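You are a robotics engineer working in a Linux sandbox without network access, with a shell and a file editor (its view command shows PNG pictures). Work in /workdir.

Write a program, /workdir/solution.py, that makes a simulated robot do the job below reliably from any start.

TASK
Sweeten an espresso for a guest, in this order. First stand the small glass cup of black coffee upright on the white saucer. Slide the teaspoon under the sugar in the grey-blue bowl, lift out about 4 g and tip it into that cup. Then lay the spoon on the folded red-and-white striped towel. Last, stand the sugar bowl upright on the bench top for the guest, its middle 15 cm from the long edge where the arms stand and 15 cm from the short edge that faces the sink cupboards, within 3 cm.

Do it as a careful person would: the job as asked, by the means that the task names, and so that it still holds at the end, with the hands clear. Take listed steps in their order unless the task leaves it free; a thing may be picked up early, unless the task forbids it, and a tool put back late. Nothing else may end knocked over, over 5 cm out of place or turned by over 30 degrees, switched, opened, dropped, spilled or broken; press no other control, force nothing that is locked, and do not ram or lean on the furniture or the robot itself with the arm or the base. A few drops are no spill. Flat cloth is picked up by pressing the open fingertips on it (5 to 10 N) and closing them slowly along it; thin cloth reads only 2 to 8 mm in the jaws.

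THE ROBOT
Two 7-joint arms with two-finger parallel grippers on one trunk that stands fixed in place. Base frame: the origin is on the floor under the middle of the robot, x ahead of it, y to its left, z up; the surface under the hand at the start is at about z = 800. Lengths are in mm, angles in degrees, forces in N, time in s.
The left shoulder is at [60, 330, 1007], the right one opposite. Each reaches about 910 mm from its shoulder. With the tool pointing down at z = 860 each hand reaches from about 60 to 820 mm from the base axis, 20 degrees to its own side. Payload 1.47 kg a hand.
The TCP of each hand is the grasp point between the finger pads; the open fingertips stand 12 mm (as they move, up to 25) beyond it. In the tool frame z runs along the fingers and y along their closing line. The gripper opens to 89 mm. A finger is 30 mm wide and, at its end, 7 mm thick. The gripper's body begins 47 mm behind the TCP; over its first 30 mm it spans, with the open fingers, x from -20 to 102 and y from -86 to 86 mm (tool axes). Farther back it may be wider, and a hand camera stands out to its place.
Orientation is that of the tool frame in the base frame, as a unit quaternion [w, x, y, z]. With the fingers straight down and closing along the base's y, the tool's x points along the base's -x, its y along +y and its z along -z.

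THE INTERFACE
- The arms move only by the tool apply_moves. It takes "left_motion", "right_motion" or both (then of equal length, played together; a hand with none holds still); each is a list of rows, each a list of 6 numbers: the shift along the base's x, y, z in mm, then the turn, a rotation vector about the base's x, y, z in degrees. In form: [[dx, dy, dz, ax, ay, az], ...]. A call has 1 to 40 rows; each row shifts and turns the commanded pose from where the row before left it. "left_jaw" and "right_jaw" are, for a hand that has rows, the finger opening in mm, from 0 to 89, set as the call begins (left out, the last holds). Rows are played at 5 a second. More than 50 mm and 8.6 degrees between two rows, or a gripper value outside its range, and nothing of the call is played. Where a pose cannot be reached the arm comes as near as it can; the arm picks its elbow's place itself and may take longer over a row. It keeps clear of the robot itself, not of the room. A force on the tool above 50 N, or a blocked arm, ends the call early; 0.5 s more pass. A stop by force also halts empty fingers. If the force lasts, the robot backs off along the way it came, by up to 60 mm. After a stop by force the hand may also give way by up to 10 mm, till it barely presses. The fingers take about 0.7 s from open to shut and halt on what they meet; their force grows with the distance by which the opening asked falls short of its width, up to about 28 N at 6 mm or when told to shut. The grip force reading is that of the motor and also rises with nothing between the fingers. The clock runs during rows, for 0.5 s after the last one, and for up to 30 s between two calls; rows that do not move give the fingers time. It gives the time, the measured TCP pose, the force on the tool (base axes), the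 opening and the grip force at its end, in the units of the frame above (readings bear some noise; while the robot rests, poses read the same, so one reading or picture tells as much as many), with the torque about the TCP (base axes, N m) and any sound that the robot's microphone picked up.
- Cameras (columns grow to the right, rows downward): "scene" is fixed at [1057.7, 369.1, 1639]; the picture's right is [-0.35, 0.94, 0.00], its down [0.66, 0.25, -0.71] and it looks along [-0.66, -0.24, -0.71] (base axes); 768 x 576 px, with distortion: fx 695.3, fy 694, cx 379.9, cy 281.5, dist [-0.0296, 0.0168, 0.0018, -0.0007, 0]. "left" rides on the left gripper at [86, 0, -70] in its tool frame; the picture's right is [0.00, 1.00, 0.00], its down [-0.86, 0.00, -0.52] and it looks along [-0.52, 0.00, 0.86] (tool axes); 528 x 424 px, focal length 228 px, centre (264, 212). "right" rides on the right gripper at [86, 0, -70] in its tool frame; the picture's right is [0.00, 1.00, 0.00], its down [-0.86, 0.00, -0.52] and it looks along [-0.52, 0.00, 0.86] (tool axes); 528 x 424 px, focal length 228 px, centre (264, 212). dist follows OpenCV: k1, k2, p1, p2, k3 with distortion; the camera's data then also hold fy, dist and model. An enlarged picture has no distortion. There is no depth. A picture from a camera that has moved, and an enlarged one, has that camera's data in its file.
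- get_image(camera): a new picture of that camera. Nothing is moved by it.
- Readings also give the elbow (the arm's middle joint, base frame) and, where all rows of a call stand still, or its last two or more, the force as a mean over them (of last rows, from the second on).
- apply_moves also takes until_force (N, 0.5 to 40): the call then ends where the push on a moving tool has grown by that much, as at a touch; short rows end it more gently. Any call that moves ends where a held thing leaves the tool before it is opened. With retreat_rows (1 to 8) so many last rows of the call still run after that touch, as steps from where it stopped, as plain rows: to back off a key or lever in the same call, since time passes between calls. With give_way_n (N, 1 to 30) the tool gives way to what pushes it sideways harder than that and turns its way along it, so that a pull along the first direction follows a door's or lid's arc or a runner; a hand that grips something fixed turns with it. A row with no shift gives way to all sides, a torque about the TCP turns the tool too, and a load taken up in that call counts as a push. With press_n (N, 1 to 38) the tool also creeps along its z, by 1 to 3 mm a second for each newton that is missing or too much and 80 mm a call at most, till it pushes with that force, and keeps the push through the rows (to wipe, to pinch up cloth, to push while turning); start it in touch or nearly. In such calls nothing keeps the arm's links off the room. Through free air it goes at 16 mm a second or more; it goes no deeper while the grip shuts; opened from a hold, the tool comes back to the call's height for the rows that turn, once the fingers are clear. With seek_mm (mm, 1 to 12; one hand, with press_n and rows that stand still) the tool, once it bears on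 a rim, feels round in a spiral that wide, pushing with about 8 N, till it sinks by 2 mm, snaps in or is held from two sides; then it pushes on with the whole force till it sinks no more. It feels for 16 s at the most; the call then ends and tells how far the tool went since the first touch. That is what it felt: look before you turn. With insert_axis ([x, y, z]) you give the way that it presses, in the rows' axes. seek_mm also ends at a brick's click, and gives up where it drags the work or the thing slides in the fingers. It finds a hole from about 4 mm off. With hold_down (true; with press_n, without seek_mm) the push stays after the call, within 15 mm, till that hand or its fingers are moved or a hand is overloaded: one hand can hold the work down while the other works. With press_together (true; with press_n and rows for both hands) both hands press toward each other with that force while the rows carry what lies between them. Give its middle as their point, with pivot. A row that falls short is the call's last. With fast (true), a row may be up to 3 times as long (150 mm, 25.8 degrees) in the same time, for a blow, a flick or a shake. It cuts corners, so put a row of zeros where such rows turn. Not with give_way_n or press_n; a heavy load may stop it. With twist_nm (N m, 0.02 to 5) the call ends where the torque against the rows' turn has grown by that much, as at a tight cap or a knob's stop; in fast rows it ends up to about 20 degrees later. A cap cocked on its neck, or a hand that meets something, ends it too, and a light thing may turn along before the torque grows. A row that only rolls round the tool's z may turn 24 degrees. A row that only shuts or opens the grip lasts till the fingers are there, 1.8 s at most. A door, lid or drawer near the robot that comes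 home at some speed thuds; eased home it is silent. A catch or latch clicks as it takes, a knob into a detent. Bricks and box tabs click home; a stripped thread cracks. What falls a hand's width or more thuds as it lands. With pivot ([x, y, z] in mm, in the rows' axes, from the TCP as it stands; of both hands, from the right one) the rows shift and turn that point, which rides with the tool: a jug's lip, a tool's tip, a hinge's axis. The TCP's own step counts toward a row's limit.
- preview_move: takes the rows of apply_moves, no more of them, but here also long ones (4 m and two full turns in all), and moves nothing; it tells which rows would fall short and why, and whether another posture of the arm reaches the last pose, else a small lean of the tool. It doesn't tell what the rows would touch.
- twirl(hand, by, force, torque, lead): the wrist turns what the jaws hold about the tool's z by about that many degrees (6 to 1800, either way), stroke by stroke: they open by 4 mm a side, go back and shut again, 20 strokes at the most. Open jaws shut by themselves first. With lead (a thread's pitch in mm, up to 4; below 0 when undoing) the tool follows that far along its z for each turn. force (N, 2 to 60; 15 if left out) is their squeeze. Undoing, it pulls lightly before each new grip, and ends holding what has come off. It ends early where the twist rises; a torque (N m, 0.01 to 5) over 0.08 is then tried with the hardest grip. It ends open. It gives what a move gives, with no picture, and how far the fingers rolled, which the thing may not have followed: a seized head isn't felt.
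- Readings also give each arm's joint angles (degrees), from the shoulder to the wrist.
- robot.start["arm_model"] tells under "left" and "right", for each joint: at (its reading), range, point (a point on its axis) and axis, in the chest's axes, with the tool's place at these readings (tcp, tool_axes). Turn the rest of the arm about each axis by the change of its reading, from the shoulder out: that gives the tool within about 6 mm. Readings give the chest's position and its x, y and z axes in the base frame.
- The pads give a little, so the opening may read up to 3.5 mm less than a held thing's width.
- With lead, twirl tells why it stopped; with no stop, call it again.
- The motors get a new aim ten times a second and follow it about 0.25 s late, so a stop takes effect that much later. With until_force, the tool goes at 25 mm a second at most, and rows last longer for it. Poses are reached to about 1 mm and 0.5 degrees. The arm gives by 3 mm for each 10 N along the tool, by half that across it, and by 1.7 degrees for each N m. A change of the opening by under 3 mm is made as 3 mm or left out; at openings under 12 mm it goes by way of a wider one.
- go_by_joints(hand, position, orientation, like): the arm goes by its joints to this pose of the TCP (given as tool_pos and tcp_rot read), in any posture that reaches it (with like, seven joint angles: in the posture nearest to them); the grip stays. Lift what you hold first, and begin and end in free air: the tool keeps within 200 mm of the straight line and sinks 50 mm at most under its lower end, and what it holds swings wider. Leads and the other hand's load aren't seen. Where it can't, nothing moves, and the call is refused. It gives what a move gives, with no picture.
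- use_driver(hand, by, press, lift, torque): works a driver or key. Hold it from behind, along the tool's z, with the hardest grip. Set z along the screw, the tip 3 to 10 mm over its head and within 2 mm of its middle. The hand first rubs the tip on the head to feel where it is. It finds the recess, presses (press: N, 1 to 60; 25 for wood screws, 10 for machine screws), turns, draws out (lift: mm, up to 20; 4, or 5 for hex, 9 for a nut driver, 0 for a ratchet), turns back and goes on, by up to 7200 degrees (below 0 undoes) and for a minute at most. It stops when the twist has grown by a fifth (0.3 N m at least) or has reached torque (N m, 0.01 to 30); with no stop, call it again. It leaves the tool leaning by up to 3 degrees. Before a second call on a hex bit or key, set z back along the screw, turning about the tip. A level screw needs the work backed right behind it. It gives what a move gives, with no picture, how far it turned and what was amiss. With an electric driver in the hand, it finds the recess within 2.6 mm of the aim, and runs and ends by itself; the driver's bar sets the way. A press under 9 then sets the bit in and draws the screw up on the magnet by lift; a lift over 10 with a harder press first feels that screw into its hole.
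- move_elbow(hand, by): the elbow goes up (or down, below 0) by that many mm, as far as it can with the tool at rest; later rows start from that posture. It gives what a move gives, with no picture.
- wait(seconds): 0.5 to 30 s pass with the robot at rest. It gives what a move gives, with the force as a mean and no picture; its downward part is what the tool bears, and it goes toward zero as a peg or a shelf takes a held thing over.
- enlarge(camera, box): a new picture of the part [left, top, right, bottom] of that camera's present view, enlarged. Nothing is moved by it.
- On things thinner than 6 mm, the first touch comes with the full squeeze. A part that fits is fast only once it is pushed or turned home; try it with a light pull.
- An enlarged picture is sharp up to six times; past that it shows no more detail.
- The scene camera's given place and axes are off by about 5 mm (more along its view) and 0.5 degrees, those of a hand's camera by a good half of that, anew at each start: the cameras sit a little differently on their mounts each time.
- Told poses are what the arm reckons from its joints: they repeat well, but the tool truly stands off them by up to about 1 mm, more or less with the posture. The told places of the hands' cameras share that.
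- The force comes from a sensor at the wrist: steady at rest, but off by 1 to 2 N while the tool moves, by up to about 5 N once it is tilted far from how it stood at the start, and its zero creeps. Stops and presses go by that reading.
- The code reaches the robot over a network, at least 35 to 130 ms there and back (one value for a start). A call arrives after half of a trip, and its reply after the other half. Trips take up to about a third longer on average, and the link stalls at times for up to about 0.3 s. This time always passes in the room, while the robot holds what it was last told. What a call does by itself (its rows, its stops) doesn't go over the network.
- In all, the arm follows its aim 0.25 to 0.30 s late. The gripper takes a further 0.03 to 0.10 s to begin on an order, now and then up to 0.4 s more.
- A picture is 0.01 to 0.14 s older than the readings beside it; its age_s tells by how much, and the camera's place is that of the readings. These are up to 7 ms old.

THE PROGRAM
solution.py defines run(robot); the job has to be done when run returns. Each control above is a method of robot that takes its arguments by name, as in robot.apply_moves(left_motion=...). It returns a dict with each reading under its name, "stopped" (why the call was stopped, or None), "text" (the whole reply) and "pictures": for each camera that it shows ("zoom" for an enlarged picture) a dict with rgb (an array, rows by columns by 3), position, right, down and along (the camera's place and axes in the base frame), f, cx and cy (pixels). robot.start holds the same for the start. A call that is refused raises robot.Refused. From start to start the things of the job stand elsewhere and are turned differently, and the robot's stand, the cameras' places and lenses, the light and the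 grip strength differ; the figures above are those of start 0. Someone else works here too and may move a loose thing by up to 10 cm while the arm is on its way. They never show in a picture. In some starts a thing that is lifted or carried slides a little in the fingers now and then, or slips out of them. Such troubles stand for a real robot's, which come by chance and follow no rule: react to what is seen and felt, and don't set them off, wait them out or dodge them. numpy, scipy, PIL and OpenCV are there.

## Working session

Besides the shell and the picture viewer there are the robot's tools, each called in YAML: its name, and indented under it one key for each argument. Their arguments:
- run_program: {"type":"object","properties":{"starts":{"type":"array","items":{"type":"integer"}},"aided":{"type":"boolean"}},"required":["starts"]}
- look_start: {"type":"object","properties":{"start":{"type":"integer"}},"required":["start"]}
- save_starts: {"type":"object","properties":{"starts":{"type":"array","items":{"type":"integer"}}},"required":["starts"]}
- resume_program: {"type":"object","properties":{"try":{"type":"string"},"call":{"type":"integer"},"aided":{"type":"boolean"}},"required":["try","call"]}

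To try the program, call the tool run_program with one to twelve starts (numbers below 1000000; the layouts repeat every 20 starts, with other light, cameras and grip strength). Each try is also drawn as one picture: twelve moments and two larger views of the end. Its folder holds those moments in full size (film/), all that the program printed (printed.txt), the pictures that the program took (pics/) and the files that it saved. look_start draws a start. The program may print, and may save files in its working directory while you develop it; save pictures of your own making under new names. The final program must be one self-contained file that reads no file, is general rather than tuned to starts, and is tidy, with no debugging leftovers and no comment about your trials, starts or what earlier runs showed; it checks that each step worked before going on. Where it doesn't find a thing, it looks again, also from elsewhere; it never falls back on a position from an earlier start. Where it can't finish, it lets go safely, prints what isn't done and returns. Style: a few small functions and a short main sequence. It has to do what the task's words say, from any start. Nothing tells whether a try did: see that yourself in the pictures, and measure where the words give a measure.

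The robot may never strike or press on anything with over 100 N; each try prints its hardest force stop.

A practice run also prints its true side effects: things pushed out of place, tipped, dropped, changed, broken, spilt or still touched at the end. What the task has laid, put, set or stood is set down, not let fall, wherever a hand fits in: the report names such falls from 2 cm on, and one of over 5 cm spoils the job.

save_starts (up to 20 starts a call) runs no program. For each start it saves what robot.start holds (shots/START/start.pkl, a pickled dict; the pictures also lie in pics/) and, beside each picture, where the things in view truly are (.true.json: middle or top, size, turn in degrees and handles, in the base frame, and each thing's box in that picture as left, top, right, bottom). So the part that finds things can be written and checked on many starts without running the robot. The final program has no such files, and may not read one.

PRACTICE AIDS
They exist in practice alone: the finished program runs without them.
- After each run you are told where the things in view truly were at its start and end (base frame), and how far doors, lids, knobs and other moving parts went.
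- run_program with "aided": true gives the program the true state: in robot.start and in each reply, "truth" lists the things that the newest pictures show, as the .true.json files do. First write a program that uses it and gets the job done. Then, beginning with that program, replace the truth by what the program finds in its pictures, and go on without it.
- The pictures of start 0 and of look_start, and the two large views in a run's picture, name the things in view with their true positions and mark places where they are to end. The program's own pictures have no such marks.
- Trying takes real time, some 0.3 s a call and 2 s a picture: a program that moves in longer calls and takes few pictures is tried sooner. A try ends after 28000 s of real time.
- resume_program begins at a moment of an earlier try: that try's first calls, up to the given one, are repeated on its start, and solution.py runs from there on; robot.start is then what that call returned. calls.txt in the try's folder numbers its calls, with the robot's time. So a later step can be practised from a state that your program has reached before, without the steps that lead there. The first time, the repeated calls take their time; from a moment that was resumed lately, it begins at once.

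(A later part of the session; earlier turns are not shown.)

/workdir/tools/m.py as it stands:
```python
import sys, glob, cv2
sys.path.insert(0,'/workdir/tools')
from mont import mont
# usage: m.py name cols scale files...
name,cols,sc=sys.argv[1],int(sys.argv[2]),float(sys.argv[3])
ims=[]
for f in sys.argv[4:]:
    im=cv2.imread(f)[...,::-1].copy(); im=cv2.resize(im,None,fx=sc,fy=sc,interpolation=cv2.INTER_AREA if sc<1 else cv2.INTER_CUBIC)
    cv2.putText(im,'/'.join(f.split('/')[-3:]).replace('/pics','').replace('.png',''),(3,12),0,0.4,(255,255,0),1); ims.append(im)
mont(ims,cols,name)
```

run_program:
  starts: [6,8,5,13]
  aided: true

```text
start 6: the program ran to its end; ended at 84 s after 45 calls; force stops 0; side effects: teaspoon tipped; teaspoon was dropped, not set down; picture: runs/008_start6/film.png
truly, at the start (base frame, mm): small glass cup middle [674.0, 202.0, 838.0], turned -161.0 degrees; saucer middle [504.0, 395.0, 810.0], turned -171.0 degrees; teaspoon middle [445.0, -350.0, 807.0], turned -55.0 degrees; sugar bowl middle [450.0, -50.0, 883.0], turned -90.0 degrees; folded tea towel middle [665.0, -143.0, 808.0], turned 9.0 degrees; coffee bench front top [470.0, 520.0, 800.0], turned -90.0 degrees; sugar box middle [450.0, -50.0, 827.0], turned -90.0 degrees
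truly, at the end (base frame, mm): small glass cup middle [674.0, 202.0, 838.0], turned -161.0 degrees; saucer middle [504.0, 395.0, 810.0], turned -171.0 degrees; teaspoon middle [424.0, -311.0, 805.0], turned -72.0 degrees; sugar bowl middle [450.0, -50.0, 883.0], turned -90.0 degrees; folded tea towel middle [665.0, -143.0, 808.0], turned 9.0 degrees; coffee bench front top [470.0, 520.0, 800.0], turned -90.0 degrees; sugar box middle [450.0, -50.0, 827.0], turned -90.0 degrees; steel waste bowl middle [870.0, -320.0, 835.0], turned -90.0 degrees; used dark coffee capsule middle [867.0, -301.0, 817.0], turned -90.0 degrees; decaf coffee capsule middle [824.0, -116.0, 818.0], turned 55.0 degrees; vanilla coffee capsule middle [872.0, -169.0, 818.0], turned 105.0 degrees

start 8: the program ran to its end; ended at 177 s after 87 calls; force stops 0; side effects: none; picture: runs/008_start8/film.png
truly, at the start (base frame, mm): small glass cup middle [676.0, 284.0, 838.0], turned 164.0 degrees; saucer middle [455.0, 337.0, 810.0], turned 49.0 degrees; teaspoon middle [584.0, -365.0, 807.0], turned 42.0 degrees; sugar bowl middle [450.0, -50.0, 883.0], turned -90.0 degrees; folded tea towel middle [646.0, -136.0, 808.0], turned 149.0 degrees; coffee bench front top [470.0, 520.0, 800.0], turned -90.0 degrees; sugar box middle [450.0, -50.0, 827.0], turned -90.0 degrees; used vanilla coffee capsule middle [667.0, 687.0, 814.0], turned -86.0 degrees; steam wand middle [721.0, 757.0, 940.0], turned to 0.0 degrees (shut 0.0, open 72.0)
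truly, at the end (base frame, mm): small glass cup middle [676.0, 284.0, 838.0], turned 164.0 degrees; saucer middle [455.0, 337.0, 810.0], turned 49.0 degrees; teaspoon middle [581.0, -367.0, 807.0], turned 42.0 degrees; sugar bowl middle [450.0, -50.0, 883.0], turned -90.0 degrees; folded tea towel middle [646.0, -136.0, 808.0], turned 149.0 degrees; coffee bench front top [470.0, 520.0, 800.0], turned -90.0 degrees; steel waste bowl middle [870.0, -320.0, 835.0], turned -90.0 degrees; used dark coffee capsule middle [867.0, -301.0, 817.0], turned -90.0 degrees; used mild coffee capsule middle [874.0, -340.0, 817.0], turned -20.0 degrees; sugar box middle [450.0, -50.0, 827.0], turned -90.0 degrees; decaf coffee capsule middle [824.0, -116.0, 818.0], turned 55.0 degrees; vanilla coffee capsule middle [872.0, -169.0, 818.0], turned 105.0 degrees; decaf coffee capsule middle [873.0, -118.0, 818.0], turned -180.0 degrees; vanilla coffee capsule middle [918.0, -169.0, 818.0], turned -101.0 degrees; wooden capsule tray middle [875.0, -95.0, 809.0], turned -93.0 degrees; used vanilla coffee capsule middle [667.0, 687.0, 814.0], turned -86.0 degrees
truly, parts that move: steam wand turns from 0 (shut) to 72 (open) degrees: 0 at the start, 0 to 0 on the way, 0 at the end

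start 5: the program ran to its end; ended at 176 s after 87 calls; force stops 0; side effects: none; picture: runs/008_start5/film.png
truly, at the start (base frame, mm): small glass cup middle [638.0, 426.0, 838.0], turned -84.0 degrees; saucer middle [526.0, 150.0, 810.0], turned 82.0 degrees; teaspoon middle [442.0, -181.0, 807.0], turned -164.0 degrees; sugar bowl middle [450.0, -50.0, 883.0], turned -90.0 degrees; folded tea towel middle [660.0, -259.0, 808.0], turned 24.0 degrees; coffee bench front top [470.0, 520.0, 800.0], turned -90.0 degrees; sugar box middle [450.0, -50.0, 827.0], turned -90.0 degrees; cup size dial middle [682.0, 745.0, 1063.0], turned to -50.0 degrees (shut -50.0, open 50.0); steam machine brew button middle [688.0, 747.0, 1031.0], slid to -0.0 (shut 0.0, open 2.0); folding cup shelf middle [651.0, 829.0, 945.0], turned to 92.0 degrees (shut 0.0, open 92.0)
truly, at the end (base frame, mm): small glass cup middle [638.0, 426.0, 838.0], turned -84.0 degrees; saucer middle [526.0, 150.0, 810.0], turned 82.0 degrees; teaspoon middle [441.0, -178.0, 807.0], turned -163.0 degrees; sugar bowl middle [450.0, -50.0, 883.0], turned -90.0 degrees; folded tea towel middle [660.0, -259.0, 808.0], turned 24.0 degrees; coffee bench front top [470.0, 520.0, 800.0], turned -90.0 degrees; sugar box middle [450.0, -50.0, 827.0], turned -90.0 degrees; cup size dial middle [682.0, 745.0, 1063.0], turned to -50.0 degrees (shut -50.0, open 50.0); steam machine brew button middle [688.0, 747.0, 1031.0], slid to -0.0 (shut 0.0, open 2.0); decaf coffee capsule middle [824.0, -116.0, 818.0], turned 55.0 degrees; folding cup shelf middle [651.0, 829.0, 945.0], turned to 92.0 degrees (shut 0.0, open 92.0); dark coffee capsule middle [833.0, -21.0, 818.0], turned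 -38.0 degrees; vanilla coffee capsule middle [872.0, -169.0, 818.0], turned 105.0 degrees; decaf coffee capsule middle [873.0, -118.0, 818.0], turned -180.0 degrees
truly, parts that move: cup size dial turns from -50 (shut) to 50 (open) degrees: -50 at the start, -50 to -50 on the way, -50 at the end; steam machine brew button slides from 0 (shut) to 2 (open) mm: -0 at the start, -0 to -0 on the way, -0 at the end; folding cup shelf turns from 0 (shut) to 92 (open) degrees: 92 at the start, 92 to 92 on the way, 92 at the end

start 13: the program ran to its end; ended at 175 s after 87 calls; force stops 0; side effects: none; picture: runs/008_start13/film.png
truly, at the start (base frame, mm): small glass cup middle [723.0, 235.0, 838.0], turned 155.0 degrees; saucer middle [458.0, 378.0, 810.0], turned -147.0 degrees; teaspoon middle [483.0, -184.0, 807.0], turned 173.0 degrees; sugar bowl middle [450.0, -50.0, 883.0], turned -90.0 degrees; folded tea towel middle [642.0, -27.0, 808.0], turned 170.0 degrees; coffee bench front top [470.0, 520.0, 800.0], turned -90.0 degrees; sugar box middle [450.0, -50.0, 827.0], turned -90.0 degrees; steam wand middle [721.0, 758.0, 940.0], turned to 0.0 degrees (shut 0.0, open 72.0)
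truly, at the end (base frame, mm): small glass cup middle [723.0, 235.0, 838.0], turned 155.0 degrees; saucer middle [458.0, 378.0, 810.0], turned -147.0 degrees; teaspoon middle [484.0, -182.0, 807.0], turned 169.0 degrees; sugar bowl middle [450.0, -50.0, 883.0], turned -90.0 degrees; folded tea towel middle [642.0, -27.0, 808.0], turned 170.0 degrees; coffee bench front top [470.0, 520.0, 800.0], turned -90.0 degrees; sugar box middle [450.0, -50.0, 827.0], turned -90.0 degrees; decaf coffee capsule middle [824.0, -116.0, 818.0], turned 55.0 degrees; dark coffee capsule middle [833.0, -21.0, 818.0], turned -38.0 degrees; vanilla coffee capsule middle [872.0, -169.0, 818.0], turned 105.0 degrees; decaf coffee capsule middle [873.0, -118.0, 818.0], turned -180.0 degrees; used dark coffee capsule middle [867.0, -301.0, 817.0], turned -90.0 degrees; wooden capsule tray middle [875.0, -95.0, 809.0], turned -93.0 degrees; steel waste bowl middle [870.0, -320.0, 835.0], turned -90.0 degrees; mild coffee capsule middle [877.0, -69.0, 818.0], turned 104.0 degrees; used mild coffee capsule middle [874.0, -340.0, 817.0], turned -20.0 degrees
truly, parts that move: steam wand turns from 0 (shut) to 72 (open) degrees: 0 at the start, 0 to 0 on the way, 0 at the end
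```

```bash
cd /workdir; for s in 6 8 5 13; do echo == $s; grep -v '^stopped' runs/008_start$s/log.txt; done
```

```text
== 6
moved before 870 8.1 [ 56.08417008 -10.93771742   0.        ]
0 17.4 [0, 0, 0] [-2.4  0.8 18.9  8. ] 6.8
0 50.5 [-40, 0, 140] [-2.8  0.7 18.  12. ] 6.5
0 53.2 [40, 0, 140] [-2.3  0.8 18.8 16. ] 6.5
end 65.1 18
1 75.0 [0, 0, 0] [-2.5  0.  18.9 17. ] 6.5
1 82.8 [0, 0, 140] [-88.   29.2 158.6 155. ] 0.0
end 83.8 155
== 8
0 13.4 [0, 0, 0] [-2.  -0.3 18.1  1. ] 6.4
0 23.3 [-40, 0, 140] [-3.1 -0.2 18.6  5. ] 6.4
end 61.6 0
1 71.6 [0, 0, 0] [-2.6 -0.1 18.2  1. ] 6.4
1 84.3 [40, 0, 140] [-3.  -0.1 18.7  5. ] 6.4
end 119.1 0
2 129.4 [0, 0, 0] [-3.   0.1 18.3  0. ] 6.4
2 159.5 [40, 0, 140] [-3.4  0.2 17.7  4. ] 6.4
end 177.1 5
== 5
0 11.2 [0, 0, 0] [-2.   0.2 18.5  3. ] 6.6
0 41.0 [40, 0, 140] [-1.1 -0.2 18.6  5. ] 6.6
end 59.9 0
1 70.2 [0, 0, 0] [-1.6 -0.3 18.3  1. ] 6.6
1 78.5 [0, 0, 140] [-1.3 -0.3 18.2  4. ] 6.6
end 118.2 0
2 128.5 [0, 0, 0] [-1.9  0.6 18.4  0. ] 6.6
2 147.0 [40, 0, 140] [-2.6  0.2 18.2  5. ] 6.2
2 161.3 [-40, 0, 140] [-2.5  0.1 19.8 11. ] 6.2
2 169.8 [40, 0, 140] [-2.5 -0.3 19.2 15. ] 6.2
end 176.2 3
== 13
0 12.6 [0, 0, 0] [-1.1  0.3 18.2  0. ] 6.9
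0 39.6 [-40, 0, 140] [-0.4  0.3 17.8  3. ] 6.9
end 60.3 3
1 70.2 [0, 0, 0] [-2.4 -0.1 19.1  4. ] 6.9
end 117.3 3
2 127.7 [0, 0, 0] [-1.5 -0.1 18.   3. ] 6.9
end 175.0 13
```

```bash
cd /workdir && cat > tools/core.py <<'E'
import cv2
import numpy as np
from scipy.spatial.transform import Rotation

BENCH = 800.0
SHOULDER = {"left": np.array([60.0, 330.0]), "right": np.array([60.0, -330.0])}


class Trouble(Exception):
    """A step that could not be completed."""


def shift(x=0.0, y=0.0, z=0.0):
    pose = np.eye(4)
    pose[:3, 3] = x, y, z
    return pose


def turn(axis, degrees):
    pose = np.eye(4)
    pose[:3, :3] = Rotation.from_euler(axis, degrees, degrees=True).as_matrix()
    return pose


def place(xy, z, heading=0.0, pitch=0.0):
    """A frame at (xy, z) whose x axis has this heading and dips by pitch."""
    return shift(xy[0], xy[1], z) @ turn("z", heading) @ turn("y", pitch)


def tool(lean=0.0):
    """Fingers down, camera ahead, the hand leaning back by so many degrees."""
    return turn("y", -lean) @ turn("x", 180)


def apply(pose, points):
    return np.asarray(points, float) @ pose[:3, :3].T + pose[:3, 3]


def wrap(degrees):
    return (degrees + 180) % 360 - 180


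def bearing(vector):
    return np.degrees(np.arctan2(vector[1], vector[0]))


def unit(heading):
    return np.array([np.cos(np.radians(heading)), np.sin(np.radians(heading))])


def heading_of(pose):
    """Heading of a tool pose: where its camera side faces, from its closing line."""
    return wrap(bearing(pose[:2, 1]) + 90)


def difference(start, end):
    spin = Rotation.from_matrix(end[:3, :3] @ start[:3, :3].T).as_rotvec(degrees=True)
    return np.r_[end[:3, 3] - start[:3, 3], spin]


def advance(pose, step):
    out = pose.copy()
    out[:3, 3] += step[:3]
    out[:3, :3] = Rotation.from_rotvec(step[3:], degrees=True).as_matrix() @ pose[:3, :3]
    return out


class Arm:
    def __init__(self, robot, side, readings):
        self.robot, self.side, self.readings = robot, side, readings
        self.aim = self.pose

    def read(self, name):
        return self.readings[f"{self.side}_{name}"]

    @property
    def pose(self):
        w, x, y, z = self.read("tcp_rot")
        pose = shift(*self.read("tool_pos"))
        pose[:3, :3] = Rotation.from_quat([x, y, z, w]).as_matrix()
        return pose

    def play(self, rows, jaw=None, **options):
        """Plays rows; returns why they were stopped, or None."""
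        if jaw is not None:
            options[f"{self.side}_jaw"] = float(jaw)
        for first in range(0, len(rows), 40):
            options[f"{self.side}_motion"] = np.asarray(rows[first:first + 40], float).tolist()
            reply = self.robot.apply_moves(**options)
            self.readings.update(reply)
            if reply["stopped"]:
                return reply["stopped"]
        return None

    def move(self, *poses, speed=200.0, spin=40.0, rest=0, **options):
        """Goes through the poses at mm/s and degrees/s; returns why it stopped, or None."""
        rows, at = [], self.aim
        for pose in poses:
            step = difference(at, pose)
            count = max(1, int(np.ceil(5 * max(np.linalg.norm(step[:3]) / speed, np.linalg.norm(step[3:]) / spin) - 0.2)))
            rows += [step / count] * count
            at = pose
        stopped = self.play(rows + [np.zeros(6)] * rest, **options)
        error = difference(at, self.pose)
        near = np.linalg.norm(error[:3]) < 2.5 and np.linalg.norm(error[3:]) < 1.5
        self.aim = advance(at, 0.4 * error) if near and not stopped else self.pose
        return stopped

    def grip(self, opening):
        self.play([np.zeros(6)] * 2, jaw=opening)
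        return self.read("width")

    def swing(self, goal, **options):
        """Goes to a pose far off, turning the way round that the wrist's last joint allows."""
        start, shoulder = self.aim, SHOULDER[self.side]
        reach = [bearing(pose[:2, 3] - shoulder) for pose in (start, goal)]
        joint = self.read("joint angles")[6] * (1 if self.side == "left" else -1)
        wound = joint + wrap(heading_of(start) - reach[0] - joint)
        sweep = wrap(heading_of(goal) - reach[1]) + reach[1] - wound - reach[0]
        rest = difference(start, turn("z", -sweep) @ goal)
        way = []
        for part in np.linspace(0, 1, int(abs(sweep) / 30) + 2)[1:]:
            pose = turn("z", sweep * part) @ advance(start, rest * part)
            pose[:3, 3] = start[:3, 3] + part * (goal[:3, 3] - start[:3, 3])
            way.append(pose)
        return self.move(*way, **options)

    def picture(self):
        return self.robot.get_image(camera=self.side)["pictures"][self.side]


def project(picture, points):
    """Pixel places of base-frame points."""
    ray = np.asarray(points, float) - picture["position"]
    depth = np.maximum(ray @ picture["along"], 1.0)
    x, y = ray @ picture["right"] / depth, ray @ picture["down"] / depth
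    if picture.get("dist") is not None:
        k1, k2, p1, p2, k3 = picture["dist"]
        r = np.minimum(x * x + y * y, 1.5)
        gain = 1 + r * (k1 + r * (k2 + r * k3))
        x, y = x * gain + 2 * p1 * x * y + p2 * (r + 2 * x * x), y * gain + p1 * (r + 2 * y * y) + 2 * p2 * x * y
    return np.stack([picture["cx"] + picture["f"] * x, picture["cy"] + picture.get("fy", picture["f"]) * y], -1)


def enlarge(robot, camera, picture, point, radius):
    """A close-up of what lies within radius of a point in the camera's present view."""
    size = np.array(picture["rgb"].shape[1::-1], float)
    half = picture["f"] * radius / max((np.asarray(point) - picture["position"]) @ picture["along"], 1.0)
    half = np.minimum(max(half / size[1], 1 / 12), 0.5) * size
    middle = np.clip(project(picture, point), half, size - half)
    box = np.r_[middle - half, middle + half]
    return robot.enlarge(camera=camera, box=[int(round(v)) for v in box])["pictures"]["zoom"]
E
cat > exp/dbg.py <<'E'
import builtins, time, pickle
_f = open('log.txt', 'w')
def print(*a): builtins.print(*a, file=_f, flush=True)
np.set_printoptions(precision=1, suppress=True, linewidth=200)
ALL = {}
def T(rd):
    t = rd.get('truth')
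    if t is not None:
        t = t['things'] if isinstance(t, dict) else t
        ALL.update({x['name']: x for x in t})
    return ALL
def show(a, tag):
    p = a.pose
    print(tag, a.readings['t'], a.side[0], p[:3, 3], 'err', difference(a.aim, p).round(0), 'F', a.read('force'), 'w', a.read('width'), np.round(a.read('joint angles')).astype(int), a.readings['stopped'] and a.readings['stopped'][:90] or '')
def spoon_true(rd):
    t = T(rd)['teaspoon']; dz = t['foot_top_z'][1] - t['foot_top_z'][0]; tilt = t['tilt']
    ps = np.linspace(0, min(tilt + .5, 89), 200)
    roll = np.degrees(np.arccos(np.clip(np.cos(np.radians(tilt)) / np.cos(np.radians(ps)), -1, 1)))
    e = 140 * np.sin(np.radians(ps)) + np.cos(np.radians(ps)) * (29 * np.sin(np.radians(roll)) + 14 * np.abs(np.cos(np.radians(roll))))
    k = np.argmin(np.abs(e - dz))
    return t['centre'], t['yaw'], round(ps[k], 1), round(roll[k]), tilt
def inhand(a, tag):
    c, yaw, pitch, roll, tilt = spoon_true(a.readings); p = a.pose
    print(' ', tag, a.readings['t'], apply(np.linalg.inv(p), c), 'yaw', round(wrap(yaw - heading_of(p))), 'pitch', pitch, 'roll', roll, 'w', a.read('width'), a.readings['stopped'] and a.readings['stopped'][:70] or '')
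E
cat > tools/mk.sh <<'E'
#!/bin/bash
cat /workdir/tools/core.py /workdir/exp/dbg.py "$@" > /workdir/solution.py
E
cat > exp/h1.py <<'E'
R_GRIP = shift(0, 0, 25.5) @ tool()
L_GRIP = shift(-52, 0, 1.5) @ tool(65) @ shift(0, 0, -10)
def run(robot):
    rd = dict(robot.start); L, R = Arm(robot, 'left', rd), Arm(robot, 'right', rd)
    sc = rd['pictures']['scene']; bowl = np.array(T(rd)['sugar bowl']['centre']); goal = bowl[:2] + [30, -230]
    def sp():
        t = T(rd)['teaspoon']; return place(t['centre'], BENCH, t['yaw'])
    for attempt in range(3):
        R.swing(shift(z=120) @ sp() @ R_GRIP, jaw=18)
        for z in (50, 20, 5):
            s = sp(); R.swing(shift(z=z) @ s @ R_GRIP)
        if np.abs(sp() - s).max() > 3: print('moved'); R.move(shift(z=100) @ R.aim); continue
        R.move(shift(z=-5) @ s @ R_GRIP, speed=10, until_force=3); R.move(shift(z=0.5) @ R.aim)
        R.grip(0); show(R, 'shut'); inhand(R, 'shut')
        R.move(shift(z=30) @ R.aim, speed=60)
        meet = place(goal, 860, -90, 25)
        L.swing(shift(0, 60, 130) @ meet @ L_GRIP, jaw=24); show(L, 'L wait')
        R.swing(place(goal, 850, -90, 0) @ R_GRIP, speed=100); R.move(meet @ R_GRIP); show(R, 'meet'); inhand(R, 'meet')
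        L.move(meet @ L_GRIP @ shift(z=-60)); show(L, 'L near'); L.picture()
        L.move(meet @ L_GRIP, speed=40, rest=2); show(L, 'L at'); L.picture(); R.picture(); enlarge(robot, 'scene', sc, meet[:3, 3] + [0, 40, 60], 130)
        L.grip(0); show(L, 'L shut'); show(R, 'R'); inhand(R, 'both')
        R.grip(24); inhand(L, 'given')
        R.move(R.aim @ shift(z=-40), shift(0, -100, 100) @ R.aim @ shift(z=-40)); show(R, 'R away')
        L.move(place(goal, 950, -90, 25) @ L_GRIP, speed=60); inhand(L, 'lifted')
        if L.read('width') < 3: L.move(shift(0, 150, 100) @ L.aim); continue
        for k in range(16):
            L.move(place(goal + [0, 40 * (k % 2)], 960, -90, 10) @ L_GRIP, speed=15); inhand(L, 'carry')
            if k == 1: show(L, 'level'); c = L.picture(); enlarge(robot, 'left', c, apply(L.pose @ np.linalg.inv(L_GRIP), [30, 0, 10]), 45)
            if L.read('width') < 3: break
        break
E
tools/mk.sh exp/h1.py
```

```text
(no output)
```

run_program:
  starts: [6,8]
  aided: true

```text
start 6: the program crashed; ended at 19 s after 10 calls; force stops 0; side effects: teaspoon is still touched; picture: runs/009_start6/film.png
truly, at the start (base frame, mm): small glass cup middle [674.0, 202.0, 838.0], turned -161.0 degrees; saucer middle [504.0, 395.0, 810.0], turned -171.0 degrees; teaspoon middle [445.0, -350.0, 807.0], turned -55.0 degrees; sugar bowl middle [450.0, -50.0, 883.0], turned -90.0 degrees; folded tea towel middle [665.0, -143.0, 808.0], turned 9.0 degrees; coffee bench front top [470.0, 520.0, 800.0], turned -90.0 degrees; sugar box middle [450.0, -50.0, 827.0], turned -90.0 degrees
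truly, at the end (base frame, mm): small glass cup middle [674.0, 202.0, 838.0], turned -161.0 degrees; saucer middle [504.0, 395.0, 810.0], turned -171.0 degrees; teaspoon middle [445.0, -350.0, 838.0], turned -56.0 degrees; sugar bowl middle [450.0, -50.0, 883.0], turned -90.0 degrees; folded tea towel middle [665.0, -143.0, 808.0], turned 9.0 degrees; coffee bench front top [470.0, 520.0, 800.0], turned -90.0 degrees; sugar box middle [450.0, -50.0, 827.0], turned -90.0 degrees; decaf coffee capsule middle [824.0, -116.0, 818.0], turned 55.0 degrees; used dark coffee capsule middle [867.0, -301.0, 817.0], turned -90.0 degrees; steel waste bowl middle [870.0, -320.0, 835.0], turned -90.0 degrees; dark coffee capsule middle [833.0, -21.0, 818.0], turned -38.0 degrees; vanilla coffee capsule middle [872.0, -169.0, 818.0], turned 105.0 degrees; decaf coffee capsule middle [873.0, -118.0, 818.0], turned -180.0 degrees
Traceback (most recent call last):
  File "solution.py", line 194, in run
    R.swing(place(goal, 850, -90, 0) @ R_GRIP, speed=100); R.move(meet @ R_GRIP); show(R, 'meet'); inhand(R, 'meet')
    ~~~~~~~^^^^^^^^^^^^^^^^^^^^^^^^^^^^^^^^^^^^^^^^^^^^^^
  File "solution.py", line 126, in swing
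    return self.move(*way, **options)
           ~~~~~~~~~^^^^^^^^^^^^^^^^^
  File "solution.py", line 103, in move
    stopped = self.play(rows + [np.zeros(6)] * rest, **options)
  File "solution.py", line 89, in play
    reply = self.robot.apply_moves(**options)
Refused: row 1 steps farther than a row can; nothing moved

start 8: the program ran to its end; ended at 91 s after 39 calls; force stops 0; side effects: teaspoon is still touched; picture: runs/009_start8/film.png
truly, at the start (base frame, mm): small glass cup middle [676.0, 284.0, 838.0], turned 164.0 degrees; saucer middle [455.0, 337.0, 810.0], turned 49.0 degrees; teaspoon middle [584.0, -365.0, 807.0], turned 42.0 degrees; sugar bowl middle [450.0, -50.0, 883.0], turned -90.0 degrees; folded tea towel middle [646.0, -136.0, 808.0], turned 149.0 degrees; coffee bench front top [470.0, 520.0, 800.0], turned -90.0 degrees; sugar box middle [450.0, -50.0, 827.0], turned -90.0 degrees; used vanilla coffee capsule middle [667.0, 687.0, 814.0], turned -86.0 degrees; steam wand middle [721.0, 757.0, 940.0], turned to 0.0 degrees (shut 0.0, open 72.0)
truly, at the end (base frame, mm): small glass cup middle [676.0, 284.0, 838.0], turned 164.0 degrees; saucer middle [455.0, 337.0, 810.0], turned 49.0 degrees; teaspoon middle [481.0, -241.0, 967.0], turned -90.0 degrees; sugar bowl middle [450.0, -50.0, 883.0], turned -90.0 degrees; folded tea towel middle [646.0, -136.0, 808.0], turned 149.0 degrees; coffee bench front top [470.0, 520.0, 800.0], turned -90.0 degrees; sugar box middle [450.0, -50.0, 827.0], turned -90.0 degrees; decaf coffee capsule middle [824.0, -116.0, 818.0], turned 55.0 degrees; dark coffee capsule middle [833.0, -21.0, 818.0], turned -38.0 degrees; vanilla coffee capsule middle [872.0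, -169.0, 818.0], turned 105.0 degrees; decaf coffee capsule middle [873.0, -118.0, 818.0], turned -180.0 degrees; used dark coffee capsule middle [867.0, -301.0, 817.0], turned -90.0 degrees; steel waste bowl middle [870.0, -320.0, 835.0], turned -90.0 degrees; wooden capsule tray middle [875.0, -95.0, 809.0], turned -93.0 degrees; mild coffee capsule middle [877.0, -69.0, 818.0], turned 104.0 degrees; used mild coffee capsule middle [874.0, -340.0, 817.0], turned -20.0 degrees
truly, parts that move: steam wand turns from 0 (shut) to 72 (open) degrees: 0 at the start, 0 to 0 on the way, 0 at the end
```

```bash
cd /workdir; d=$(ls -d runs/* | tail -1 | cut -d_ -f1); for s in 6 8; do echo == $s; cat ${d}_start$s/log.txt; done; cd ${d}_start8/pics; python3 /workdir/tools/m.py a 3 0.9 $(ls *.png | grep -v ^000 | head -6)
```

```text
== 6
shut 13.7 r [ 445.2 -349.5  825.8] err [ 0.  0. -0.  0.  0.  0.] F [-0.1, 0.2, 0.1] w 6.8 [ 24  -2 -27 145  -2  36  54] 
  shut 13.7 [ 0.3  0.5 18.8] yaw -1 pitch 0.0 roll 0 w 6.8 
L wait 18.8 l [ 480.6 -166.6 1021.2] err [ 0.  0.  0. -0.  0. -0.] F [0.3, 0.0, -0.2] w 24.0 [ 45  16  -3  99  44  44 -74] 
== 8
shut 11.4 r [ 583.8 -365.   825.2] err [ 0.  0. -0. -0. -0.  0.] F [0.1, 0.1, 0.2] w 6.7 [ 26  24 -32 114  18  46 -58] 
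  shut 11.4 [ 0.2  0.1 18.2] yaw -1 pitch 0.0 roll 0 w 6.7 
L wait 20.5 l [ 480.  -168.7 1022.6] err [ 0. -1.  1.  0.  0.  0.] F [0.7, 0.5, 0.3] w 23.5 [ 33  16  11  99  39  42 -71] 
meet 26.5 r [ 479.9 -291.4  883.8] err [-0. -0.  0. -0. -0. -0.] F [-0.2, 0.2, -0.2] w 6.7 [ 46  -1 -52 134  31  53  64] 
  meet 26.5 [ 0.4 -0.  18.4] yaw -1 pitch 22.9 roll 10 w 6.7 
L near 27.7 l [ 479.7 -188.9  937.1] err [-0. -0.  0.  0.  0.  0.] F [0.6, 0.5, 0.1] w 23.5 [ 34  25  14 102  43  32 -78] 
L at 30.5 l [ 480.1 -227.7  891.5] err [ 0. -0.  0.  0.  0.  0.] F [0.9, 0.6, 0.0] w 23.5 [ 37  34  15  96  42  27 -77] 
L shut 32.1 l [ 480.  -227.7  891.6] err [-0. -0.  0. -0.  0. -0.] F [0.7, 0.6, 0.2] w 8.7 [ 37  34  15  96  42  27 -77] 
R 32.1 r [ 479.9 -290.9  883.3] err [-0.  0. -0. -0. -0. -0.] F [0.0, 0.1, -0.4] w 6.7 [ 46  -1 -52 134  31  53  64] 
  both 32.1 [-0.3 -0.1 18.1] yaw 0 pitch 22.9 roll 10 w 6.7 
  given 33.4 [26.9  0.2 54.2] yaw 0 pitch 22.9 roll 10 w 8.7 
R away 35.2 r [ 480.  -408.5 1019.4] err [ 0. -0. -0. -0. -0. -0.] F [0.2, -0.3, -0.1] w 24.1 [ 37  -7 -57 114  18  79  66] 
  lifted 37.5 [26.8  0.3 54.3] yaw 0 pitch 22.9 roll 10 w 8.7 
  carry 38.7 [27.4 -0.3 55. ] yaw 0 pitch 9.1 roll 4 w 8.7 
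  carry 42.2 [26.7  0.5 54.6] yaw 0 pitch 9.1 roll 4 w 8.7 
level 42.2 l [ 480.3 -180.9  976.4] err [ 0. -0.  0. -0. -0.  0.] F [1.0, 0.5, 0.2] w 8.7 [  23   20   23  106   69   32 -102] 
  carry 45.9 [27.5 -0.3 54.8] yaw 0 pitch 10.4 roll 0 w 8.7 
  carry 49.3 [27.3  0.3 54.6] yaw 0 pitch 10.4 roll 0 w 8.7 
  carry 52.8 [27.2 -0.4 55. ] yaw 0 pitch 9.1 roll 4 w 8.7 
  carry 56.3 [26.8 -0.4 55. ] yaw 0 pitch 10.4 roll 0 w 8.7 
  carry 59.8 [27.2  0.2 55.1] yaw 0 pitch 9.1 roll 4 w 8.7 
  carry 63.2 [26.8 -0.3 55.2] yaw 0 pitch 10.4 roll 0 w 8.7 
  carry 66.7 [27.7 -0.2 54.6] yaw 0 pitch 10.4 roll 0 w 8.7 
  carry 70.1 [27.7  0.1 54.9] yaw 0 pitch 10.4 roll 0 w 8.7 
  carry 73.6 [26.8  0.1 54.2] yaw 0 pitch 9.1 roll 4 w 8.7 
  carry 77.0 [27.3 -0.6 54.5] yaw 0 pitch 9.1 roll 4 w 8.7 
  carry 80.5 [27.6 -0.6 54.8] yaw 0 pitch 10.4 roll 0 w 8.7 
  carry 84.0 [26.9 -0.1 54.7] yaw 0 pitch 9.1 roll 4 w 8.7 
  carry 87.5 [26.8 -0.2 55.2] yaw 0 pitch 10.4 roll 0 w 8.7 
  carry 90.9 [27.2 -0.6 54.3] yaw 0 pitch 9.1 roll 4 w 8.7 
```

View /workdir/view/a.png

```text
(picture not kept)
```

```bash
cd /workdir && df -h . | tail -1 && python3 - <<'E'
s=open('tools/core.py').read()
s=s.replace("""            count = max(1, int(np.ceil(5 * max(np.linalg.norm(step[:3]) / speed, np.linalg.norm(step[3:]) / spin) - 0.2)))
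""","""            seconds = max(np.linalg.norm(step[:3]) / speed, np.linalg.norm(step[3:]) / spin)
            count = max(1, int(np.ceil(5 * seconds - 0.05)))
""")
open('tools/core.py','w').write(s)
import numpy as np
U=np.array([(70,10),(65,5.5),(58,2),(48,0),(40,0.3),(32,3),(26,8),(23,11),(19,11.3),(10,10),(0,8),(-10,6),(-20,4),(-30,2.2),(-40,0.8),(-46,-20),(-60,-20)],float)
U=np.concatenate([np.linspace(U[i],U[i+1],20) for i in range(len(U)-1)])
for s_,z,p in [(-10,10,45),(-10,-20,45),(4,-35,45),(18,-47,45),(30,-46,39),(35,-38,33),(37,-25,23),(37,-10,12),(30,15,-3),(0,-33,50),(12,-47,49),(22,-48,44),(31,-46,39)]:
    c,sn=np.cos(np.radians(p)),np.sin(np.radians(p)); d=U-[70,10]
    X=s_+d[:,0]*c+d[:,1]*sn; Z=z-d[:,0]*sn+d[:,1]*c
    print((s_,z,p),'rim clearance',round(min(np.hypot(X+42,Z).min(),np.hypot(X+46,Z).min()),1),'above' if np.interp(-42,X[::-1],Z[::-1])>0 else 'BELOW','lowest',Z.min().round(1))
E
cat > exp/hcommon.py <<'E'
R_GRIP = shift(0, 0, 25.5) @ tool()
L_GRIP = shift(-52, 0, 1.5) @ tool(65) @ shift(0, 0, -10)
TIP = shift(-70, 0, -10)
def handover(robot, rd, L, R):
    bowl = np.array(T(rd)['sugar bowl']['centre']); goal = bowl[:2] + [30, -230]
    def sp():
        t = T(rd)['teaspoon']; return place(t['centre'], BENCH, t['yaw'])
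    for attempt in range(4):
        R.swing(shift(z=120) @ sp() @ R_GRIP, jaw=18)
        for z in (50, 20, 5):
            s = sp(); R.swing(shift(z=z) @ s @ R_GRIP)
        if np.abs(sp() - s).max() > 3: print('moved'); R.move(shift(z=100) @ R.aim); continue
        R.move(shift(z=-5) @ s @ R_GRIP, speed=10, until_force=3); R.move(shift(z=0.5) @ R.aim)
        if R.grip(0) < 3: continue
        R.move(shift(z=30) @ R.aim, speed=60)
        meet = place(goal, 860, -90, 25)
        L.swing(shift(0, 60, 130) @ meet @ L_GRIP, jaw=24)
        R.swing(place(goal, 850, -90, 0) @ R_GRIP, speed=100); R.move(meet @ R_GRIP); inhand(R, 'meet')
        L.move(meet @ L_GRIP @ shift(z=-60)); L.move(meet @ L_GRIP, speed=40)
        L.grip(0); R.grip(24); inhand(L, 'given')
        R.move(R.aim @ shift(z=-40), shift(0, -100, 100) @ R.aim @ shift(z=-40))
        L.move(place(goal, 950, -90, 25) @ L_GRIP, speed=60); inhand(L, 'lifted')
        if L.read('width') > 3: return
        L.move(shift(0, 150, 100) @ L.aim)
E
cat > exp/h2.py <<'E'
def run(robot):
    rd = dict(robot.start); L, R = Arm(robot, 'left', rd), Arm(robot, 'right', rd)
    handover(robot, rd, L, R)
    R.move(place([330, -520], 1050, -90) @ tool())
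    bowl = np.array(T(rd)['sugar bowl']['centre'])
    at = lambda s, z, p: place(bowl, 912, -90) @ place([s, 0], z, 0, p) @ TIP @ L_GRIP
    def photo():
        c = L.picture(); return enlarge(robot, 'left', c, apply(L.pose @ np.linalg.inv(L_GRIP), [47, 0, 10]), 22)
    for k, dz in enumerate((0, 4, -2.5, 7, 0)):
        L.move(at(-10, 40, 45)); photo()
        L.move(at(-10, -15, 50), at(0, -31, 50), speed=60)
        L.move(at(12, -46 + dz, 50), at(22, -47 + dz, 45), at(30, -46 + dz, 40), at(35, -38 + dz / 2, 34), at(37, -25, 24), at(37, -10, 13), at(28, 20, -3), speed=20, spin=15)
        inhand(L, 'out'); show(L, 'out'); photo()
        L.move(at(22, 42, -3), at(22, 48, -20), at(22, 45, -3), speed=40, spin=20); show(L, 'settled'); photo()
        x = bowl[0] - 70 + 55 * k
        to = lambda y, z, p: place([x, y], z, -90, p) @ TIP @ L_GRIP
        L.move(to(bowl[1] - 290, 957, 0), speed=80); L.move(to(bowl[1] - 290, 830, 30), to(bowl[1] - 290, 812, 36), speed=80, spin=25); show(L, 'down'); photo()
        for j, p in enumerate((46, 56, 66, 76, 86)):
            L.move(to(bowl[1] - 290 + 30 * (j + 1), 812, p), speed=20, spin=15)
            if k in (0, 2): photo()
        L.move(to(bowl[1] - 140, 960, 60)); inhand(L, 'poured')
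    L.move(shift(0, 300, 100) @ at(-10, 40, 45))
    for k in range(5):
        x = bowl[0] - 70 + 55 * k
        R.swing(place([x, bowl[1] - 215], 1040, 0) @ tool(31) @ shift(-86, 0, 70)); c = R.picture()
        enlarge(robot, 'right', c, [x, bowl[1] - 215, 800], 75)
E
tools/mk.sh exp/hcommon.py exp/h2.py
```

```text
/dev/vda        252G  1.6G   80G   2% /
(-10, 10, 45) rim clearance 20.6 above lowest 10.0
(-10, -20, 45) rim clearance 1.0 above lowest -20.0
(4, -35, 45) rim clearance 8.1 above lowest -35.0
(18, -47, 45) rim clearance 5.9 above lowest -47.0
(30, -46, 39) rim clearance 4.5 above lowest -46.4
(35, -38, 33) rim clearance 4.9 above lowest -39.1
(37, -25, 23) rim clearance 3.3 above lowest -27.7
(37, -10, 12) rim clearance 2.7 above lowest -15.3
(30, 15, -3) rim clearance 7.5 above lowest -21.8
(0, -33, 50) rim clearance 12.0 above lowest -33.0
(12, -47, 49) rim clearance 7.6 above lowest -47.0
(22, -48, 44) rim clearance 5.9 above lowest -48.0
(31, -46, 39) rim clearance 5.0 above lowest -46.4
```

run_program:
  starts: [9]
  aided: true

```text
start 9: the program ran to its end; ended at 210 s after 159 calls; force stops 0; side effects: teaspoon tipped; spilled 7 ml or g; teaspoon is still touched; something was spilt; picture: runs/010_start9/film.png
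truly, at the start (base frame, mm): small glass cup middle [717.0, 223.0, 838.0], turned -173.0 degrees; saucer middle [384.0, 318.0, 810.0], turned -17.0 degrees; teaspoon middle [407.0, -302.0, 807.0], turned 172.0 degrees; sugar bowl middle [400.0, -50.0, 883.0], turned -90.0 degrees; folded tea towel middle [619.0, -71.0, 808.0], turned -84.0 degrees; coffee bench front top [420.0, 520.0, 800.0], turned -90.0 degrees; sugar box middle [400.0, -50.0, 827.0], turned -90.0 degrees; cup size dial middle [632.0, 745.0, 1063.0], turned to -50.0 degrees (shut -50.0, open 50.0); steam machine brew button middle [638.0, 747.0, 1031.0], slid to -0.0 (shut 0.0, open 2.0); folding cup shelf middle [601.0, 828.0, 945.0], turned to 92.0 degrees (shut 0.0, open 92.0); used vanilla coffee capsule middle [617.0, 687.0, 814.0], turned -86.0 degrees; steam wand middle [671.0, 757.0, 940.0], turned to 0.0 degrees (shut 0.0, open 72.0); steam machine capsule lid middle [677.0, 807.0, 1105.0], turned to -0.0 degrees (shut 0.0, open 100.0); steam machine drip tray middle [642.0, 783.0, 828.0], turned -55.0 degrees; decaf coffee capsule middle [774.0, -116.0, 818.0], turned 55.0 degrees; dark coffee capsule middle [783.0, -21.0, 818.0], turned -38.0 degrees
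truly, at the end (base frame, mm): small glass cup middle [717.0, 223.0, 838.0], turned -173.0 degrees; saucer middle [383.0, 323.0, 810.0], turned -12.0 degrees; teaspoon middle [399.0, 313.0, 1100.0], turned -90.0 degrees; sugar bowl middle [400.0, -50.0, 883.0], turned -90.0 degrees; folded tea towel middle [619.0, -71.0, 808.0], turned -84.0 degrees; coffee bench front top [420.0, 520.0, 800.0], turned -90.0 degrees; sugar box middle [400.0, -50.0, 827.0], turned -90.0 degrees; decaf coffee capsule middle [774.0, -116.0, 818.0], turned 55.0 degrees; steel waste bowl middle [820.0, -320.0, 835.0], turned -90.0 degrees; vanilla coffee capsule middle [822.0, -169.0, 818.0], turned 105.0 degrees; decaf coffee capsule middle [823.0, -118.0, 818.0], turned -180.0 degrees; wooden capsule tray middle [825.0, -95.0, 809.0], turned -93.0 degrees; dark coffee capsule middle [783.0, -21.0, 818.0], turned -38.0 degrees; vanilla coffee capsule middle [868.0, -169.0, 818.0], turned -101.0 degrees; mild coffee capsule middle [827.0, -69.0, 818.0], turned 104.0 degrees; decaf coffee capsule middle [872.0, -121.0, 818.0], turned -97.0 degrees
truly, parts that move: cup size dial turns from -50 (shut) to 50 (open) degrees: -50 at the start, -50 to -50 on the way, -50 at the end; steam machine brew button slides from 0 (shut) to 2 (open) mm: -0 at the start, -0 to -0 on the way, -0 at the end; folding cup shelf turns from 0 (shut) to 92 (open) degrees: 92 at the start, 92 to 92 on the way, 92 at the end; steam wand turns from 0 (shut) to 72 (open) degrees: 0 at the start, 0 to 0 on the way, 0 at the end; steam machine capsule lid turns from 0 (shut) to 100 (open) degrees: -0 at the start, -0 to -0 on the way, -0 at the end
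```

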